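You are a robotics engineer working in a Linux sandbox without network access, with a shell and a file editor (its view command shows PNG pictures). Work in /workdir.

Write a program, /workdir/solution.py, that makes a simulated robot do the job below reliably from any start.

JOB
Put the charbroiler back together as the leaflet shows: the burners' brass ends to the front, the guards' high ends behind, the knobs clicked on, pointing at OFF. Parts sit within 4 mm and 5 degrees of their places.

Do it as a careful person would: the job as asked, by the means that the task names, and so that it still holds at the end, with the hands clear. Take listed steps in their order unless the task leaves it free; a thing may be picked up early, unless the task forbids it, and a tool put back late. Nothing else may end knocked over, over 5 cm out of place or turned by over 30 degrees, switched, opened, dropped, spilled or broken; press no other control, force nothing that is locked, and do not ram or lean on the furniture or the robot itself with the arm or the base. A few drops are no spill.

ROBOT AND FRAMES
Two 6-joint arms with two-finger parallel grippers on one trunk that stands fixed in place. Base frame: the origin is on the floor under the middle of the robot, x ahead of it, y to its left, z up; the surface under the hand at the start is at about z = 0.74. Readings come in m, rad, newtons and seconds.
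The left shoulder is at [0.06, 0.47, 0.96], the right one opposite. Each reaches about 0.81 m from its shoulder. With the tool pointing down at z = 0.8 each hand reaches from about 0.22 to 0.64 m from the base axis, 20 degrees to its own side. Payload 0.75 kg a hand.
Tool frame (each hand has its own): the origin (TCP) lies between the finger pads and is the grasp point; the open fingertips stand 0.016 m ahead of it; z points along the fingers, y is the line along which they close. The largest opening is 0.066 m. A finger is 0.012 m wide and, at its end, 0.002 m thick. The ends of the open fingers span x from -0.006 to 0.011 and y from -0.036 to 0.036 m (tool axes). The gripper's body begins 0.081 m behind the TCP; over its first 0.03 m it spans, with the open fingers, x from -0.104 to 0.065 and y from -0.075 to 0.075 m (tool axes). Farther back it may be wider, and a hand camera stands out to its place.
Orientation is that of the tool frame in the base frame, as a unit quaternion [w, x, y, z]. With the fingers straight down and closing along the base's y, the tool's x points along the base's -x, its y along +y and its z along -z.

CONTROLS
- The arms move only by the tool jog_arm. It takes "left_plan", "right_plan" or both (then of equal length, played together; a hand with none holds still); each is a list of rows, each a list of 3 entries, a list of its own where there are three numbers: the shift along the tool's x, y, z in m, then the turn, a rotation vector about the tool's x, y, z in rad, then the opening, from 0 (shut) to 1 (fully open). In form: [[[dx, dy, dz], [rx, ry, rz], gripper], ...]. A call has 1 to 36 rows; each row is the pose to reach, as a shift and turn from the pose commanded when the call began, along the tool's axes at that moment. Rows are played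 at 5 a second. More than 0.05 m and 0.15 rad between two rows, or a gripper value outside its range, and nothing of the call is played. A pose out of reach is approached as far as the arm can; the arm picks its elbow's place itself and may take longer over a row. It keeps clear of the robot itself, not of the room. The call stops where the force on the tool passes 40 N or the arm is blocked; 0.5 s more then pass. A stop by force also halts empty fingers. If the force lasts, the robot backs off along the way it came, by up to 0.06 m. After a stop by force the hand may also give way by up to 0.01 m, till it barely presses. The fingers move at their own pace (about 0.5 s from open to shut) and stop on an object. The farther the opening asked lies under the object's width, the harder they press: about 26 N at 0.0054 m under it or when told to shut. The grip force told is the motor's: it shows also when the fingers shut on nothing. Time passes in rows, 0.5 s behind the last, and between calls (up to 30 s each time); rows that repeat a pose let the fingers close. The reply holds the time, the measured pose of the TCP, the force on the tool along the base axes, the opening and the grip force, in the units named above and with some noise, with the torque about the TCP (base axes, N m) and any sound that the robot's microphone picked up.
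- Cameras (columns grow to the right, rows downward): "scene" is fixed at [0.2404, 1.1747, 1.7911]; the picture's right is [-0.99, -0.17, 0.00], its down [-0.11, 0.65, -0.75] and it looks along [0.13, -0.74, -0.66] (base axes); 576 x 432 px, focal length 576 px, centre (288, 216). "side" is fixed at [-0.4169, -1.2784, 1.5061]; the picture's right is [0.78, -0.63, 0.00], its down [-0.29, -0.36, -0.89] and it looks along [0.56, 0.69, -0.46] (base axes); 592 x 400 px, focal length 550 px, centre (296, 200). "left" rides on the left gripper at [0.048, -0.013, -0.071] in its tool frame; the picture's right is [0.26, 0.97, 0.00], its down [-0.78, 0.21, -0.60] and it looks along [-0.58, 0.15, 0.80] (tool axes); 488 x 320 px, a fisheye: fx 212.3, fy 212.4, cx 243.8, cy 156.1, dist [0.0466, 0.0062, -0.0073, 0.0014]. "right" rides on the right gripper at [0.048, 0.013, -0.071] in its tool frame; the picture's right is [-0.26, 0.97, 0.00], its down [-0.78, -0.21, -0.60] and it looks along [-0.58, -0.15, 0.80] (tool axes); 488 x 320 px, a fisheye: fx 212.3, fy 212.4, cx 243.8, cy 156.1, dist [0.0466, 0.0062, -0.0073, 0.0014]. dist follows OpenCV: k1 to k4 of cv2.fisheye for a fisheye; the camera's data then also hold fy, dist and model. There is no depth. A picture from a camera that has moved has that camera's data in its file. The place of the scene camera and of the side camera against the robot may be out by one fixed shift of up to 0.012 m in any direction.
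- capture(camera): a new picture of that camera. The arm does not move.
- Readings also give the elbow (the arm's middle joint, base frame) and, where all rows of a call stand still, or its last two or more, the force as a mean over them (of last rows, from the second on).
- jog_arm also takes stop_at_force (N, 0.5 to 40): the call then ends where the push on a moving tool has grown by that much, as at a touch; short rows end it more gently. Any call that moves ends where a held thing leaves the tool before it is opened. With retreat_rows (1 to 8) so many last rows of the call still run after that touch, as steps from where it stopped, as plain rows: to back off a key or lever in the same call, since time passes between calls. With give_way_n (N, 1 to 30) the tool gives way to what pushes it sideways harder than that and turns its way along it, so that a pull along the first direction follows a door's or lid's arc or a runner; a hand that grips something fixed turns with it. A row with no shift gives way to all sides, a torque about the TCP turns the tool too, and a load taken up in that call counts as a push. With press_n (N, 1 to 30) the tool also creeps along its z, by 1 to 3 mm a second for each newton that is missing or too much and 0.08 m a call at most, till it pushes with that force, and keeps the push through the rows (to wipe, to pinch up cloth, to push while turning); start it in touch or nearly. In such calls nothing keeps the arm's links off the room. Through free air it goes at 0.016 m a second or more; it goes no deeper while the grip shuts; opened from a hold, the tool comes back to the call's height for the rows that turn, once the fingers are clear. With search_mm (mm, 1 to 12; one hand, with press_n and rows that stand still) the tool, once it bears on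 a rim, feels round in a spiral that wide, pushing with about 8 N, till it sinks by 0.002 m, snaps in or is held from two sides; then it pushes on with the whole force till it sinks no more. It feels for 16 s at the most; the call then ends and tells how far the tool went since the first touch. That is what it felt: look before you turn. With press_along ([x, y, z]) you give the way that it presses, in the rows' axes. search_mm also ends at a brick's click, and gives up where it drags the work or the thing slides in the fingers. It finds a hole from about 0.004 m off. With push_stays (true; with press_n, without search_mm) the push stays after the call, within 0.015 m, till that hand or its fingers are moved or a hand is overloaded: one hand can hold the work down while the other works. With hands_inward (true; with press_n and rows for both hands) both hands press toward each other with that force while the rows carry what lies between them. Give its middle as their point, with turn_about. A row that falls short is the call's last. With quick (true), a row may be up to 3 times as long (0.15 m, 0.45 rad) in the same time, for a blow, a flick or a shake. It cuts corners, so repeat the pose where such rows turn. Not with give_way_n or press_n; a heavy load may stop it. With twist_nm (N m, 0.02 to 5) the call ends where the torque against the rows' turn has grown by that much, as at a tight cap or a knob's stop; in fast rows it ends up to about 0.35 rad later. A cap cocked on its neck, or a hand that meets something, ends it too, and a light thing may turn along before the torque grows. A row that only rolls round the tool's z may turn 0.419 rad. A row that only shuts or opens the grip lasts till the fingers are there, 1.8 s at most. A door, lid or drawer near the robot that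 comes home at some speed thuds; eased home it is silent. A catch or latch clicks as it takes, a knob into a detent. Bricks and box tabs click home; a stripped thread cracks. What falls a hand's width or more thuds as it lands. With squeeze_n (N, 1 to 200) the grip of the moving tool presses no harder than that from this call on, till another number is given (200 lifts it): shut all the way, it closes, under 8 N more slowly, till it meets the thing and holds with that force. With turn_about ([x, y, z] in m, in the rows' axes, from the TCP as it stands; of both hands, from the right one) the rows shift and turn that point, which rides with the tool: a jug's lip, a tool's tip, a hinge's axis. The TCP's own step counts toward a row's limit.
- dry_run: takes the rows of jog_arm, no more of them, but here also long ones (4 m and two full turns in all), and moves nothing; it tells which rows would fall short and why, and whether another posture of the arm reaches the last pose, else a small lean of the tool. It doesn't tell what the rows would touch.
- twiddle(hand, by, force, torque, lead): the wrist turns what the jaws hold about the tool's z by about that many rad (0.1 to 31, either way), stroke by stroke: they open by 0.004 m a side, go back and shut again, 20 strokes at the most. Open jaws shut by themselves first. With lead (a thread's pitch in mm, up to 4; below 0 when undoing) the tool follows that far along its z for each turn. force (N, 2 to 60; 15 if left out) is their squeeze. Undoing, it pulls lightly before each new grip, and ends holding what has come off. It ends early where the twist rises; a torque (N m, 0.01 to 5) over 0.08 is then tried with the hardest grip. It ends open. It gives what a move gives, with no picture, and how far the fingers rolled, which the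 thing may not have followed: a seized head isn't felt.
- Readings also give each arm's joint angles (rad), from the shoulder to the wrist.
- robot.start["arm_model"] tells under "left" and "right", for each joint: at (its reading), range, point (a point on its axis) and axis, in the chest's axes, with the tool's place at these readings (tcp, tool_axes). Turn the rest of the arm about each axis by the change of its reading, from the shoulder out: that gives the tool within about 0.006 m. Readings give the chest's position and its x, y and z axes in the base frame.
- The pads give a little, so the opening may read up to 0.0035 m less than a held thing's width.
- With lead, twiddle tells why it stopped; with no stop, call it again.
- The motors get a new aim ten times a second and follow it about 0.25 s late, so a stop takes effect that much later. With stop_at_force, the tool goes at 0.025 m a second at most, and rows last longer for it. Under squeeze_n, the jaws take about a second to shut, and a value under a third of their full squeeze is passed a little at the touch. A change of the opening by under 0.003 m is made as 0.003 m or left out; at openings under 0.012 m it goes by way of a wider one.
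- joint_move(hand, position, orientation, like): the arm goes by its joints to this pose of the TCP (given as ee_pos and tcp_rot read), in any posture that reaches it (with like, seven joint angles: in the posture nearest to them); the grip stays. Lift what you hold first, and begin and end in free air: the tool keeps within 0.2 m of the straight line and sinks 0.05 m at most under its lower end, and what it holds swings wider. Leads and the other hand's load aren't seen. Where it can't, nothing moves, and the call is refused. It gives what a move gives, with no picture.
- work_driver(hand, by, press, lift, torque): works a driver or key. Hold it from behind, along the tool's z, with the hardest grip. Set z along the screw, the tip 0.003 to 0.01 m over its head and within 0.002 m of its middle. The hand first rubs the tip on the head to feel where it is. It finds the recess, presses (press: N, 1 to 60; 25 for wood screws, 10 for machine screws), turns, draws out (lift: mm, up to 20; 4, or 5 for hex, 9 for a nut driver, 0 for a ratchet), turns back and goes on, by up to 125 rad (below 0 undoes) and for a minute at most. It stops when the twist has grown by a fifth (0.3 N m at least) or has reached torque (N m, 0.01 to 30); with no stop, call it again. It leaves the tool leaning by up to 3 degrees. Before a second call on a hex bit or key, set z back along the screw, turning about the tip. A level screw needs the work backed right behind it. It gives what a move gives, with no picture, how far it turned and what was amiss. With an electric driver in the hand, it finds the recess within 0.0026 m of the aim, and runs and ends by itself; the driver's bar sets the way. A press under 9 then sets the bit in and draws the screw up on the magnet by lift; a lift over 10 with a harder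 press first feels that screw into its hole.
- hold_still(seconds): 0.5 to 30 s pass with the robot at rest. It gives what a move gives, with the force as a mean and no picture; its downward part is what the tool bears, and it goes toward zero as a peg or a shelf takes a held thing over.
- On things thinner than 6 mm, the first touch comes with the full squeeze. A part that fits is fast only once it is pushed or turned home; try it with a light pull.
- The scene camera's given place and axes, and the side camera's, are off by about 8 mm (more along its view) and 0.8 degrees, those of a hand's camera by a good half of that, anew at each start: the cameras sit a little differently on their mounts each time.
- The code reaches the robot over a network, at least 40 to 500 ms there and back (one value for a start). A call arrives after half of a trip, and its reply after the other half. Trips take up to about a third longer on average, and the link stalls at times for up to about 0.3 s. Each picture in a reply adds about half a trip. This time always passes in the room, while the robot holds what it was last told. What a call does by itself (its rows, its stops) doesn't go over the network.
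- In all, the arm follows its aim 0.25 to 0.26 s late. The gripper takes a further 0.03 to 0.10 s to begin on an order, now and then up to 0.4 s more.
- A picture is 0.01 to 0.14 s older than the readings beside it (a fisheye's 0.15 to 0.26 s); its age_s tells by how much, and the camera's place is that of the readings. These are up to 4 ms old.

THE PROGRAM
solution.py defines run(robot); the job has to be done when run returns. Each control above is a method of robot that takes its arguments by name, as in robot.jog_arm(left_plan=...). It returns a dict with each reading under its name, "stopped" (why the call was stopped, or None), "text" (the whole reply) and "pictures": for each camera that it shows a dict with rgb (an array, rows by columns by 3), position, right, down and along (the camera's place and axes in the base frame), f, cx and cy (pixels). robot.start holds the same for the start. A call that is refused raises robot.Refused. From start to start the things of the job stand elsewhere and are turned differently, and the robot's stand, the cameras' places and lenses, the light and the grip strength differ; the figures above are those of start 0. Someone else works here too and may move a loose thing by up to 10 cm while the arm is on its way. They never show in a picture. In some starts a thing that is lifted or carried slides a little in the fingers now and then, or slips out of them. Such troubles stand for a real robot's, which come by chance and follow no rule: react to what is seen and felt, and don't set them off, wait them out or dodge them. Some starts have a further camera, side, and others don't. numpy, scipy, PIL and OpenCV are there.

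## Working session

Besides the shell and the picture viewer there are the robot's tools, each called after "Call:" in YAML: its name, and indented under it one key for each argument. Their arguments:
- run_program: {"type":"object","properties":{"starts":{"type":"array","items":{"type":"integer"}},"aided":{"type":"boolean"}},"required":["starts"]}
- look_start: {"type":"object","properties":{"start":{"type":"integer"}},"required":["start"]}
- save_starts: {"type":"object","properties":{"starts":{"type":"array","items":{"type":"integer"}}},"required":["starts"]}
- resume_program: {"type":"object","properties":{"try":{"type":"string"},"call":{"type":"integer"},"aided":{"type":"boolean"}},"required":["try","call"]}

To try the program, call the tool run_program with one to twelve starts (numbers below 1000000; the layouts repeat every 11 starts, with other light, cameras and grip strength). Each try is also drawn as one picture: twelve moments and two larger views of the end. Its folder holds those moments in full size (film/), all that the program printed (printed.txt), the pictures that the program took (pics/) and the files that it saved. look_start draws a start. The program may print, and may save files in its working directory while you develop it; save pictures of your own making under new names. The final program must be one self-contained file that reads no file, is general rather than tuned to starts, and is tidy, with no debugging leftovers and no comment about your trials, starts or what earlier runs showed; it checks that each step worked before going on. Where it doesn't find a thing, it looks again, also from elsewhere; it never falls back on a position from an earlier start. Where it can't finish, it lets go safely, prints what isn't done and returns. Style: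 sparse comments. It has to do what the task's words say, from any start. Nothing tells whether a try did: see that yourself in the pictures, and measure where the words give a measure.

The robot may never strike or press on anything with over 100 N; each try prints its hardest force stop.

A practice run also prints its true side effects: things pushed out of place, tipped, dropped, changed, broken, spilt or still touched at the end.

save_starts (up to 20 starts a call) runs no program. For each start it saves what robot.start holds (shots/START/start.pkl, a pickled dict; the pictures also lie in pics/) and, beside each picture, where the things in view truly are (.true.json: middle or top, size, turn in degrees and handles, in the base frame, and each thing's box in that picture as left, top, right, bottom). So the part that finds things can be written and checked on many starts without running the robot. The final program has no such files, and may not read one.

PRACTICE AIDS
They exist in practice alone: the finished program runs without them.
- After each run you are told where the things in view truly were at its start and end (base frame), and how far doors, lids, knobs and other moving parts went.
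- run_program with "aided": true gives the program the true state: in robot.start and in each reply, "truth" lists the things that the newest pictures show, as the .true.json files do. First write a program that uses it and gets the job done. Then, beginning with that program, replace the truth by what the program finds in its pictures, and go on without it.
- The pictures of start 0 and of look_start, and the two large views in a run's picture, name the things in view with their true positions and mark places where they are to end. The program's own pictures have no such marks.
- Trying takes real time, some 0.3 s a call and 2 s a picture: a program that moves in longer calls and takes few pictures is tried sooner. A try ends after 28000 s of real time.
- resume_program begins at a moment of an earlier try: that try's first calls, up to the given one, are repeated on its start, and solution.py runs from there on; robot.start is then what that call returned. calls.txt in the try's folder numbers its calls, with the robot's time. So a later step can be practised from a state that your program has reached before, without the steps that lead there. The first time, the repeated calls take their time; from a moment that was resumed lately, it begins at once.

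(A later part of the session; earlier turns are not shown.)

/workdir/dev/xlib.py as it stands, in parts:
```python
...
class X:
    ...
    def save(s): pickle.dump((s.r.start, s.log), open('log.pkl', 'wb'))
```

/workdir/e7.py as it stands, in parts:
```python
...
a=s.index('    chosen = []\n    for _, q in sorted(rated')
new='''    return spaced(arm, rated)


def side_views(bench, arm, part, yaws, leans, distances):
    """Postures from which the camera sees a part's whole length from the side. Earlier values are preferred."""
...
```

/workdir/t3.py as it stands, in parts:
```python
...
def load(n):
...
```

```bash
cd /workdir && sed -n 2080,2596p solution.py
```

```text
            arm.heave()
        arm.move(find_route(self.bench, arm, q))

    def park(self, arm):
        if norm(arm.q - posture(arm, *PARK)) > 0.3:
            self.travel(arm, posture(arm, *PARK))

    def go(self, arm, q):
        self.park(self.other(arm))
        self.travel(arm, q)

    # finding things

    def survey(self):
        bench, albums = self.bench, {}
        for arm in bench.arms:
            arm.anchor()
            arm.move([posture(arm, *PARK)])
        guesses = bench.guess_body()[:5]
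        for arm in bench.arms:
            shots = albums[arm] = []
            for place in SURVEY:
                arm.move([posture(arm, *place)])
                shots.append((arm.q, bench.capture(arm.hand)))
            arm.move([posture(arm, *PARK)])
            bench.find_mount(arm, [pic for _, pic in shots[:4]])
            for _, pic in shots:
                bench.hide_fingers(pic, arm)
            if not any(bench.adopt(arm, shots, body) for body in guesses):
                raise Halted('the charbroiler was not found')
            guesses = [bench.body]
        bench.recentre()
        views = [view for album in albums.items() for view in bench.views_of(*album)]
        bench.search_table(views, fallen=False)
        if any(map(bench.missing, KINDS)):
            bench.search_table(views + self.tour(self.stops(FARTHER)), fallen=False)
        bench.set_bounds()

    def stops(self, places):
        return [(arm, posture(arm, *place)) for arm in self.bench.arms for place in places]

    def tour(self, stops):
        views = []
        for arm, q in stops:
            if arm.grip < 1:
                arm.set_fingers(FULL_OPENING)
            if self.attempt(self.go, arm, q):
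                views.append(self.bench.look(arm))
        return views

    def look_for(self, lost):
        """Finds a lost part again: from close by and the nearest stops, then from everywhere."""
        bench, near, kind = self.bench, lost.pose[:3, 3], lost.kind.upright
        arm = min(bench.arms, key=lambda arm: norm(arm.tool()[:3, 3] - near))
        lost.pose, stops = bench.settled(lost), self.stops(SURVEY + FARTHER)
        views = [] if lost.pose[2, 3] < TABLE + 0.02 else self.tour((arm, q) for q in viewpoints(bench, arm, lost)[:2])
        bench.parts.remove(lost)
        known = list(bench.parts)
        order = np.argsort([norm(carry(arm.tool(q), np.array([-0.1, 0, 0.28])) - near) for arm, q in stops])
        for numbers, needed in ((order[:5], 0.45), (order[5:], 0.35)):
            if bench.missing(kind):
                views += self.tour(stops[k] for k in sorted(numbers))
                bench.search_near(views, lost, needed)
        if bench.missing(kind):
            bench.search_table(views, 0.38)
        if bench.missing(kind) and lost.pose[2, 3] > TABLE + 0.02:
            raise Stuck(f'a {kind.name} may lie unseen on the charbroiler')
        for part in bench.parts:
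            if part not in known and part.kind.upright is kind:
                part.fresh, part.spoilt = True, lost.spoilt * (part.kind is lost.kind)

    def inspect(self, part, arm):
        """A look at the part below the hand. A guard shows only its edge from there."""
        if part.kind is GUARD:
            self.go(arm, viewpoints(self.bench, arm, part)[0])
        return self.bench.look(arm)

    def confirm(self, part, arm):
        """Looks at a part before touching it; False if it lies so differently that the plan must change.
        One close look cannot tell how far a long part has been moved, so such a part is searched for anew."""
        planned, kind, variants = part.pose, part.kind, [np.eye(4)]
        suspect = part.level and not part.fresh
        if kind is KNOB and part.level:
            variants = [frame(R=rz(a * DEG)) for a in range(0, 360, 45)]
        elif suspect:
            variants += [frame((x * MM, 0, 0)) for x in both_ways((25, 50, 75, 100))]
        doubt = spread((10, 10, 1), (0.5, 0.5, 20 if kind is KNOB else 4)) if part.level else spread(1.5, 1)
        here = arm.q
        found = self.bench.measure(part, arm, self.inspect(part, arm), doubt, variants, bias=1.5 if kind is KNOB else 5)
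        moved = np.abs(kind.misfit(part.pose, planned)).max() > 8 * MM
        if not found or moved and suspect and kind is not KNOB:
            raise Lost(part, 'is not where it was seen')
        if kind is GUARD and not moved:
            self.go(arm, here)
        return not moved

    # taking

    def fetch(self, kind):
        """Takes the handiest loose part, or draws one closer."""
        bench = self.bench
        bench.set_bounds()
        awkward = {part: min(strain(arm.joints(part.pose @ part.kind.grasps)).min() for arm in bench.arms)
                   for part in self.loose(kind)}
        parts = sorted(awkward, key=lambda part: (part.on_table(), awkward[part]))
        if not parts[0].on_table():
            parts = parts[:1]
        for limit, slack, berth in ((1.5 if kind in (GRATE, RADIANT) else 6, 0, 13), (np.inf, 0, 3), (np.inf, 3, -3)):
            for part in parts:
                flip = part.kind is UPTURNED and Flip(bench, part, slack * MM)
                if flip and flip.tools:
                    return self.turn_over(part, flip)
                direct = awkward[part] <= limit or part.balks or kind is KNOB or not part.on_table()
                stance = direct and self.first_step(part, (self.free_seats(part.kind), slack))
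                if stance:
                    return self.carry_out(self.take, part, stance)
                rake = part.on_table() and kind is not KNOB and Rake(bench, part, berth * MM)
                if rake and rake.tools:
                    return self.rake(part, rake)
        raise Stuck(f'no {kind.name} can be taken')

    def grip(self, part, stance, squeeze):
        """Closes the fingers on a part and gives the hand's pose there; None if the plan must change."""
        bench, arm, kind = self.bench, stance.arm, part.kind
        relative = inv(part.pose) @ stance.pose @ stance.grasp
        goal = lambda height: shifted(part.pose @ relative, height * way_out(part.pose @ relative))
        arm.set_fingers(stance.opening)
        self.go(arm, arm.joints(shifted(goal(0), stance.hover * UP)))
        if not self.confirm(part, arm):
            return None
        above = kind.shape.high[2] - carry(relative, FINGERTIP)[2] + 9 * MM
        arm.creep(goal(above))
        if not bench.measure(part, arm, bench.look(arm), spread((2, 2, 1), (0.5, 0.5, 6 if kind is KNOB else 1))):
            raise Lost(part, 'is not where it was seen')
        arm.creep(goal(above - 5 * MM), upright=0.5, tolerance=MM)
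        arm.creep(goal(0), tolerance=1.2 * MM, touching=True)
        if arm.tool()[2, 3] - goal(0)[2, 3] > 4 * MM:
            raise Halted(f'the fingers did not get down beside a {kind.name}')
        arm.set_fingers(0, squeeze)
        if abs(arm.opening - stance.width) > 5.5 * MM or arm.opening < MM:
            arm.set_fingers(stance.opening)
            raise Halted(f'the fingers missed a {kind.name}')
        gripped = goal(0)
        part.rested, part.home, part.fresh = part.pose, part.pose if part.on_table() else part.home, False
        miss = untwist(inv(arm.tool()) @ gripped) * (1, 0, 1, 0, 1, 0)
        arm.hold(part, twist(miss) @ inv(stance.grasp), stance.width)
        return gripped

    def take(self, part, stance):
        arm, kind, gripped = stance.arm, part.kind, self.grip(part, stance, FIRM)
        if gripped is None:
            return
        shift = self.bench.way_clear(part)
        if shift is not None:
            gripped, part.rested = shifted(gripped, shift), shifted(part.rested, shift)
            part.home = part.rested
            arm.creep(gripped, upright=0.5, tolerance=3 * MM, touching=True)
        for lift in (12 * MM * way_out(gripped), stance.hover * UP):
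            arm.creep(shifted(gripped, lift))
        self.bench.look(arm)
        sunk = max(arm.slip()[2], 0)
        if arm.load_support < 0.25 or sunk > 4 * MM or kind in (BURNER, GRATE) and differs(arm.held, arm.taken, 10, 8):
            arm.creep(shifted(gripped, sunk * UP), touching=True)
            self.let_go(arm, stance, part.rested)
            raise Lost(part, 'does not hang right in the fingers')

    def turn_over(self, part, flip):
        stance, arm = flip.stance, flip.stance.arm
        if self.grip(part, stance, LIGHT) is None:
            return
        laid = self.attempt(arm.move, arm.joints(np.array(flip.tools)), 1.5 * SLOW, True)
        part.kind = RADIANT
        self.let_go(arm, stance, flip.place if laid else part.rested)
        self.look_for(part)

    def rake(self, part, rake):
        bench, arm, planned = self.bench, rake.arm, part.pose
        arm.set_fingers(rake.opening)
        self.go(arm, arm.joints(shifted(rake.tools[0], 45 * MM * UP)))
        if not self.confirm(part, arm):
            return
        places, tools = (part.pose @ inv(planned) @ np.array(poses) for poses in (rake.places, rake.tools))
        above = part.pose[2, 3] + part.kind.shape.high[2] - carry(tools[0], FINGERTIP)[2] + 9 * MM
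        arm.creep(shifted(tools[0], max(above, 14 * MM) * UP), upright=0.5, tolerance=2 * MM)
        arm.creep(tools[0], tolerance=2 * MM if rake.gripping else np.inf, touching=True)
        if rake.gripping:
            arm.set_fingers(0)
        last = tools[-1] if self.attempt(arm.move, arm.joints(tools[1:]), SLOW, True) else arm.tool()
        arm.set_fingers(rake.opening)
        part.pose = places[norm((tools - last)[:, :3, 3], axis=1).argmin()]
        arm.rise(55 * MM, last)
        back = untwist(inv(part.pose) @ places[0])
        lags = [twist(share * back) @ frame(R=rz(a * DEG)) for share in np.arange(6) / 5 for a in (0, -20, 20)]
        if not bench.measure(part, arm, bench.look(arm), spread((12, 10, 1), (0.5, 0.5, 7)), lags, 0.47):
            raise Lost(part, 'did not follow the fingers')
        part.balks += norm((part.pose - planned)[:3, 3]) < 0.3 * norm((places[-1] - places[0])[:3, 3])

    # putting

    @staticmethod
    def lead(stance, pose, **options):
        stance.arm.creep(stance.eased(pose) @ inv(stance.arm.held), pose[:3, 3], touching=True, **options)

    def line_up(self, stance, pose, tolerance):
        arm, part = stance.arm, stance.arm.part
        for _ in range(4):
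            arm.creep(stance.eased(pose) @ inv(arm.held), pose[:3, 3], 0.4, tolerance)
            self.bench.look(arm)
            if arm.wrenched():
                raise Halted(f'a {part.kind.name} met something on its way')
            if differs(stance.eased(pose), pose, 1, 11 if part.kind is BURNER else 8):
                raise Halted(f'a {part.kind.name} has swung in the fingers')
            if np.abs(part.kind.misfit(part.pose, stance.eased(pose)) * (1, 1, 0.4)).max() < 1.2 * tolerance:
                break

    def watch(self, arm):
        """Has the other hand look from the side at how the load hangs."""
        bench, other = self.bench, self.other(arm)
        q = side_views(bench, other, arm.part, *ASPECTS[GUARD])[0]
        if norm(q - other.q) > 0.3:
            other.set_fingers(FULL_OPENING)
            self.travel(other, q)
        bench.measure_across(arm, bench.look(other))

    def square_up(self, stance, seat):
        """Leads a guard, its front a little low, against the back plate, which sets it level and shows where it lies."""
        arm, at = stance.arm, lambda back: seat @ frame((back * MM, 0, 35 * MM), ry(-2 * DEG))
        self.line_up(stance, at(-7), 1.5 * MM)
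        for pose in map(at, (8, 13, 18)):
            self.lead(stance, pose)
            if (inv(pose) @ arm.part.pose)[0, 3] < -3 * MM:
                break
        lying, pads = inv(seat) @ arm.part.pose, frame((inv(seat) @ arm.tool() @ PADS)[:3, 3])
        lying = pads @ frame(R=ry(np.arcsin(lying[2, 0]))) @ inv(pads) @ lying
        lying[0, 3] = 1.5 * MM
        arm.hold(arm.part, inv(arm.tool()) @ seat @ lying, arm.width)

    def hang(self, stance):
        """Sets the raised leg of a tilted guard on its wall, and slides it across until it drops astride."""
        axes = stance.spot.pose[:3, :3] * (1, np.sign(stance.pose[2, 1]), 1)
        at = lambda *offset: shifted(stance.pose, axes @ offset * MM)
        self.square_up(stance, at(0, -3, 0))
        self.lead(stance, at(2, -4, 20))
        self.line_up(stance, at(0, -4, 17), MM)
        for pose in (at(0.5, -4, 8), at(0.5, 4, 8), at(1, 2, -1)):
            self.lead(stance, pose)
        self.bench.look(stance.arm)
        self.watch(stance.arm)
        if GUARD.misfit(stance.arm.part.pose, stance.pose)[:, 2].max() > 7 * MM:
            raise Halted('a guard caught on its wall')

    def passes(self, stance, gate, at):
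        """Whether the load gets below a gate at the given depth. Where it catches, it is rubbed sideways."""
        arm, part = stance.arm, stance.arm.part

        def caught():
            self.bench.look(arm)
            return part.kind.misfit(part.pose, stance.pose)[:, 2].max() > gate - 3.5 * MM or arm.wrenched()

        def sunk(aside):
            droop = abs(stance.eased(at(aside))[2, 0]) * part.kind.shape.high[0]
            return shifted(at(aside), -np.clip(droop, 0, max(gate - 9 * MM, 0)) * UP)

        self.lead(stance, sunk(0))
        if gate < 4 * MM or not caught():
            return True
        off = (part.kind.ends(part.pose) - part.kind.ends(at(0))) @ stance.spot.pose[:3, :3]
        toward, relief = -np.sign(off[off[:, 2].argmax(), 1]), max((part.pose - sunk(0))[2, 3] - 2.5 * MM, 0)
        for aside in (6 * toward, -5 * toward):
            self.lead(stance, shifted(sunk(aside), relief * UP))
            if part.pose[2, 3] < sunk(0)[2, 3] + relief + MM:
                break
        self.lead(stance, sunk(0))
        return not caught()

    def press_level(self, stance, pose):
        """Sets the low end of a swung load on the step beyond its guide, and presses till the load is level again."""
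        arm, slope = stance.arm, stance.eased(pose)[2, 0]
        if abs(slope) > 6.5 * DEG:
            beyond, clear = -np.sign(slope) * 7.5 * MM, abs(slope) * arm.part.kind.shape.high[0] + 7 * MM
            level = -slope * (inv(arm.held) @ PADS)[0, 3] - 1.5 * MM
            for along, up in ((0, clear), (beyond, clear), (beyond, level), (beyond, level + 10 * MM)):
                self.lead(stance, shifted(pose, along * pose[:3, 0] + up * UP), tolerance=2 * MM)
            self.bench.look(arm)

    def tuck(self, stance, gate):
        """Lowers one end past its guide first and slides it to the wall, so that the other end clears its own.
        Pushing on the wall drives the soft arm sideways, which the aim allows for. Gives the shift that centres the load."""
        arm, seat, kind = stance.arm, stance.spot.pose, stance.arm.part.kind
        inward = 3.5 * np.sign(kind.berths[stance.spot.seat][1])
        at = lambda back, aside, up, pitch: (
            seat @ frame(np.array([way * back, aside + inward, up]) * MM + gate * UP, ry(way * pitch * DEG)) @ inv(seat) @ stance.pose)
        way, tilt = 1, 2.5 * arm.can_lift(arm.q)
        for push in (4, 5.5, 7):
            self.press_level(stance, at(0, 0, 0, 0))
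            self.line_up(stance, at(-4, 0, 9, tilt), 1.5 * MM)
            lying = arm.part.pose[:3, 0]
            if way * lying[2] * (lying @ seat[:3, 0]) > 1.5 * DEG:
                way = -way
                self.lead(stance, at(-4, 0, 9, tilt))
            self.lead(stance, at(-4, 0, -5, tilt))
            self.lead(stance, at(push, 0.8 * (push - 1.5) * way * arm.side, -5, tilt))
            back = np.clip(way * (inv(seat) @ arm.part.pose)[0, 3] / MM + 0.5, push - 4.5, push - 1.5)
            self.lead(stance, at(back, 0, -5, tilt), upright=0.4, tolerance=1.5 * MM)
            if self.passes(stance, gate, lambda aside: at(back, aside, -9.5, 0)):
                return np.clip((inv(seat) @ arm.part.pose)[0, 3] - way * 1.5 * MM, -3 * MM, 3 * MM) * seat[:3, 0]
        raise Halted(f'a {kind.name} keeps catching at an end')

    def thread(self, stance, gate):
        """Lowers the load between two cheeks."""
        arm, kind, held, along = stance.arm, stance.arm.part.kind, stance.arm.held, 0
        at = lambda height, aside: shifted(stance.approach(kind, height), stance.spot.pose[:3, 1] * aside * MM + stance.pose[:3, 0] * along)
        for _ in range(3):
            self.line_up(stance, at(gate + 4 * MM, 0), 0.8 * MM)
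            if self.passes(stance, gate, lambda aside: at(max(gate - 9 * MM, -MM), aside)):
                return
            if differs(arm.held, held, 8, 10):
                break
            misfit = kind.misfit(arm.part.pose, stance.pose)
            along += np.clip(0.3 * (misfit[0, 2] - misfit[1, 2]), -2 * MM, 2 * MM) * (kind is TROUGH)
        raise Halted(f'a {kind.name} keeps catching at a side')

    def lower(self, stance):
        """Lowers the load through each guide of its seat."""
        kind = stance.arm.part.kind
        raised = carry(stance.pose, kind.shape.corners)[:, 2].min() - stance.spot.pose[2, 3]
        for k, gate in enumerate(kind.gates - raised):
            if k == 0 and kind is not TROUGH:
                stance.pose = shifted(stance.pose, self.tuck(stance, gate))
            elif gate > MM:
                self.thread(stance, gate)
            else:
                return self.line_up(stance, stance.pose, 0.8 * MM)
        if kind is GRATE:
            self.lead(stance, shifted(stance.pose, 3 * MM * UP), upright=0.4, tolerance=0.8 * MM)
        self.lead(stance, stance.pose)

    def insert(self, stance, wanted):
        """Brings the load to its seat. If it is held up when already between the guides, it may settle by itself."""
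        arm, part = stance.arm, stance.arm.part
        try:
            (self.hang if part.kind is GUARD else self.lower)(stance)
        except Lost:
            raise
        except Halted:
            self.bench.look(arm)
            if (np.abs(part.kind.misfit(part.pose, wanted)) > (5 * MM, 4 * MM, min(part.kind.gates[0] - 5 * MM, 24 * MM))).any():
                raise

    def press_on(self, stance):
        """Sets a knob on its stem and pushes until it snaps home."""
        arm, seat = stance.arm, stance.pose
        for search in (3, 5, 5):
            self.line_up(stance, shifted(seat, (KNOB.gates[0] + 3 * MM) * UP), 0.7 * MM)
            for force in (21, 28):
                reply = arm.send([arm.command] * 4, press_n=force, press_along=(-arm.tool()[2, :3]).tolist(), search_mm=search)
                self.bench.look(arm)
                if 'snap' in reply['text'].partition('heard')[2]:
                    return
                if arm.part.pose[2, 3] > seat[2, 3] + 5 * MM:
                    break
        raise Halted('a knob does not snap onto its stem')

    def put(self, part, stance):
        bench, arm, seat, kind = self.bench, stance.arm, stance.spot.seat, part.kind
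        self.go(arm, arm.joints(stance.approach(kind, stance.hover) @ inv(arm.held)))
        bench.look(arm)
        if kind is GUARD and seat is not None:
            self.watch(arm)
        if differs(arm.held, inv(stance.grasp), 7 if kind is GUARD else 4, 4):
            return
        stance.find_leeway(bench)
        wanted = min((stance.spot.pose @ turn for turn in kind.turns), key=lambda T: norm(T - stance.pose))
        if seat is None or kind.upright is not kind:
            self.line_up(stance, shifted(stance.pose, 9 * MM * UP), 2 * MM)
            self.lead(stance, stance.pose, tolerance=1.5 * MM)
        elif kind is KNOB:
            self.press_on(stance)
        else:
            self.insert(stance, wanted)
        if seat is not None and kind.upright is not kind:
            part.kind, part.spoilt, wanted, seat = kind.upright, [], wanted @ kind.fall, None
        self.let_go(arm, stance, wanted)
        part.level = seat is None
        if kind is ROLLED:
            self.look_for(part)
        elif seat is None:
            if not bench.measure(part, arm, self.inspect(part, arm), spread((4, 4, 1), (0.5, 0.5, 4))):
                raise Lost(part, 'is not where it was set down')
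        elif self.sits(part, arm):
            part.seat = seat

    @staticmethod
    def let_go(arm, stance, pose):
        arm.part.pose, arm.part.rested, tool = pose, pose, arm.tool()
        arm.hold(None)
        arm.set_fingers(stance.opening)
        arm.rise(25 * MM, tool)
        arm.rise(max(stance.hover, 45 * MM), tool)

    def sits(self, part, arm):
        """Whether a part that has been let go over its seat lies in it. It is either home or held up by a guide."""
        bench, kind, wanted = self.bench, part.kind, part.pose
        stops, seen = [(arm, q) for q in viewpoints(bench, arm, part)], False
        limits = np.array({KNOB: (3.5, 3.5, 3.5), RADIANT: (6, 4.5, 4), GUARD: (7, 7, 7), TROUGH: (7, 7, 7)}.get(kind, (6, 3.5, 5.5))) * MM
        if kind in ASPECTS:
            arm = self.other(arm) if kind is GUARD else arm
            arm.set_fingers(FULL_OPENING)
            stops = [(arm, q) for q in side_views(bench, arm, part, *ASPECTS[kind])[:2]] + stops
        for k, (arm, q) in enumerate(stops[:3]):
            if seen and k == 2:
                break
            self.go(arm, q)
            part.pose = wanted
            if bench.measure(part, arm, bench.look(arm), spread((2, 2.5, 1.5), (4, 1, 1.2)), kind.perches()):
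                seen = True
                if (np.abs(kind.misfit(part.pose, wanted)) < limits).all() and not differs(part.pose, wanted, limits.max() / MM, 1.3 * limits[1] / MM):
                    part.pose = levelled(part.pose, wanted[2, 3])
                    return True
        return False

    # the whole

    def recover(self, trouble):
        """Gets the hands back into free air, and finds a lost part again."""
        bench = self.bench
        for arm in bench.arms:
            if isinstance(trouble, Lost) and arm.part is trouble.part:
                arm.hold(None)
            if arm.tool()[2, 3] < 1.0:
                self.attempt(arm.rise, 45 * MM)
        if isinstance(trouble, Lost):
            self.look_for(trouble.part)

    def carry_out(self, step, part, stance):
        """A grasp with which a step fails is shunned for such steps in later plans."""
        try:
            step(part, stance)
        except Halted:
            part.spoilt.append((stance.arm, stance.grasp, None if step == self.take else stance.spot.seat is not None))
            part.fresh = False
            raise

    def advance(self, kind):
        holder = self.holder()
        if holder:
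            part, seats = holder.part, self.free_seats(holder.part.kind)
            stance = self.first_step(part, (seats, 0), ([], 0), (seats, 3), ([], 5))
            if stance:
                return self.carry_out(self.put, part, stance)
            self.set_down(holder)
            if not self.bench.measure(part, holder, self.bench.look(holder), spread((4, 4, 6), (10, 3, 3)), least=0.4):
                raise Lost(part, 'is not where it was set down')
        elif self.loose(kind):
            self.fetch(kind)
        else:
            self.bench.search_table(self.tour(self.stops(SURVEY + FARTHER)), 0.38)
            if not self.loose(kind):
                raise Stuck(f'a {kind.name} is missing')

    def install(self, kind):
        """Seats all parts of a kind; False if too much goes wrong."""
        setbacks, trouble = 0, None
        for _ in range(20 + 10 * len(kind.seats)):
            try:
                if trouble:
                    pending, trouble = trouble, None
                    self.recover(pending)
                self.advance(kind)
            except Halted as error:
                print(error)
                setbacks, trouble = setbacks + 1, error
            if not self.free_seats(kind) or setbacks > 9 or isinstance(trouble, Stuck):
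                break
        return not self.free_seats(kind)

    def set_down(self, arm):
        """Lowers the load straight down until it bears or the hand has no more room, and lets go."""
        bench, part = self.bench, arm.part
        tools = [shifted(bench.settled(part), -MM * UP) @ inv(arm.held)]
        while len(tools) < 25 and bench.room(arm, arm.joints(tools[-1]), arm.opening, part, arm.held, MM) > -0.5 * MM:
            tools.append(shifted(tools[-1], -2 * MM * UP))
        self.attempt(arm.creep, tools[-1])
        part.level = False
        arm.hold(None)
        arm.set_fingers(arm.opening + 8 * MM)
        arm.rise(60 * MM)

    def free_hand(self, arm):
        stance = arm.part and self.first_step(arm.part, ([], 0), ([], 5))
        if stance:
            self.attempt(self.put, arm.part, stance)
        if arm.part:
            self.set_down(arm)

    @staticmethod
    def attempt(step, *arguments):
        try:
            step(*arguments)
        except Halted as error:
            print(error)
            return False
        return True

    def run(self):
        if self.attempt(self.survey):
            all(map(self.install, KINDS))
            for arm in self.bench.arms:
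                self.attempt(self.free_hand, arm)
            for arm in self.bench.arms:
                self.attempt(self.park, arm)
        left = [f'{kind.name}s' for kind in KINDS if self.free_seats(kind)]
        print('not done: ' + ', '.join(left) if left else 'all parts are in place')


def run(robot):
    Job(robot).run()
```

```bash
cd /workdir && python - <<'E'
from PIL import Image, ImageDraw
import glob, json, numpy as np
body={133:(.52,-.07),134:(.57,-.02),136:(.57,-.07),137:(.52,.03),142:(.52,-.02)}
W,H=390,256
im=Image.new('RGB',(W*5,H*5))
for r,(s,b) in enumerate(body.items()):
    fs=sorted(glob.glob(f'runs/056_start{s}/pics/*_right.json')+glob.glob(f'runs/056_start{s}/pics/*_left.json'),key=lambda f:int(f.split('/')[-1].split('_')[0]))
    good=[]
    for f in fs:
        d=json.load(open(f)); p=np.array(d['position']); a=np.array(d['along'])
        if a[2]>-.3: continue
        hit=p+a*(0.81-p[2])/a[2]
        if abs(hit[0]-b[0])<.13 and abs(hit[1]-b[1])<.11 and p[2]>.96: good.append(f)
    n=int(fs[-1].split('/')[-1].split('_')[0])
    num=np.array([int(f.split('/')[-1].split('_')[0]) for f in good])
    for c,share in enumerate((.25,.30,.35,.42,.5)):
        f=good[np.abs(num-share*n).argmin()]
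        t=Image.open(f[:-4]+'png').resize((W,H)); t=t.point(lambda v:int(255*(v/255)**.7))
        ImageDraw.Draw(t).text((3,3),f'{s} '+f.split('/')[-1],fill='yellow'); im.paste(t,(c*W,r*H))
im.save('/tmp/mid.png')
E
cmp solution.py runs/056_start142/solution.py && echo "solution.py is the version that was run"; grep -n "^import\|^from" solution.py; grep -nE "start [0-9]|trial|debug|TODO" solution.py
```

```text
solution.py is the version that was run
2:import copy
3:import heapq
4:import itertools
6:import cv2
7:import numpy as np
8:from scipy.ndimage import distance_transform_edt, gaussian_filter, gaussian_filter1d
9:from scipy.spatial import ConvexHull
10:from scipy.spatial.transform import Rotation
```

View /tmp/mid.png

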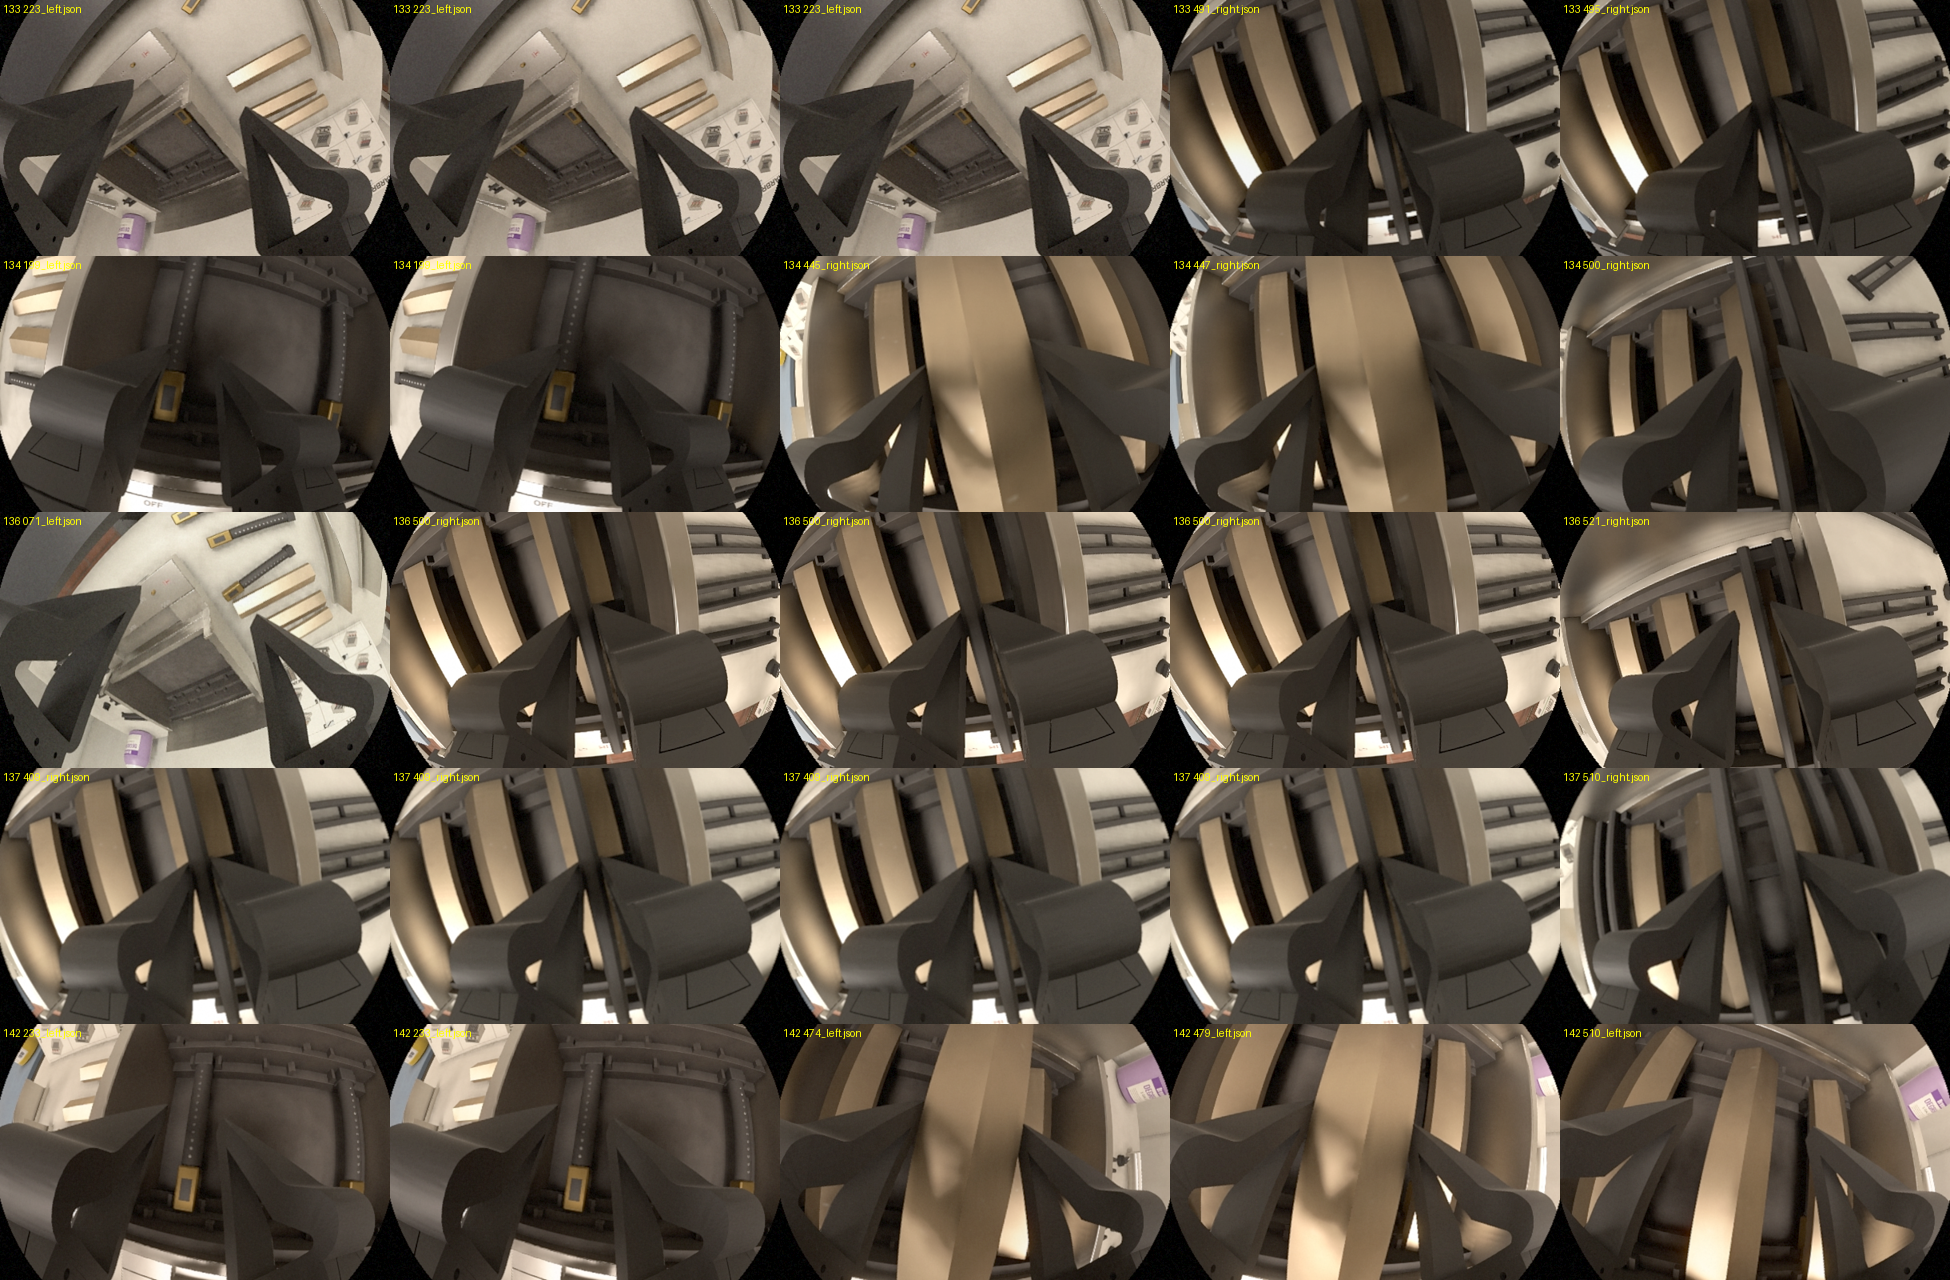

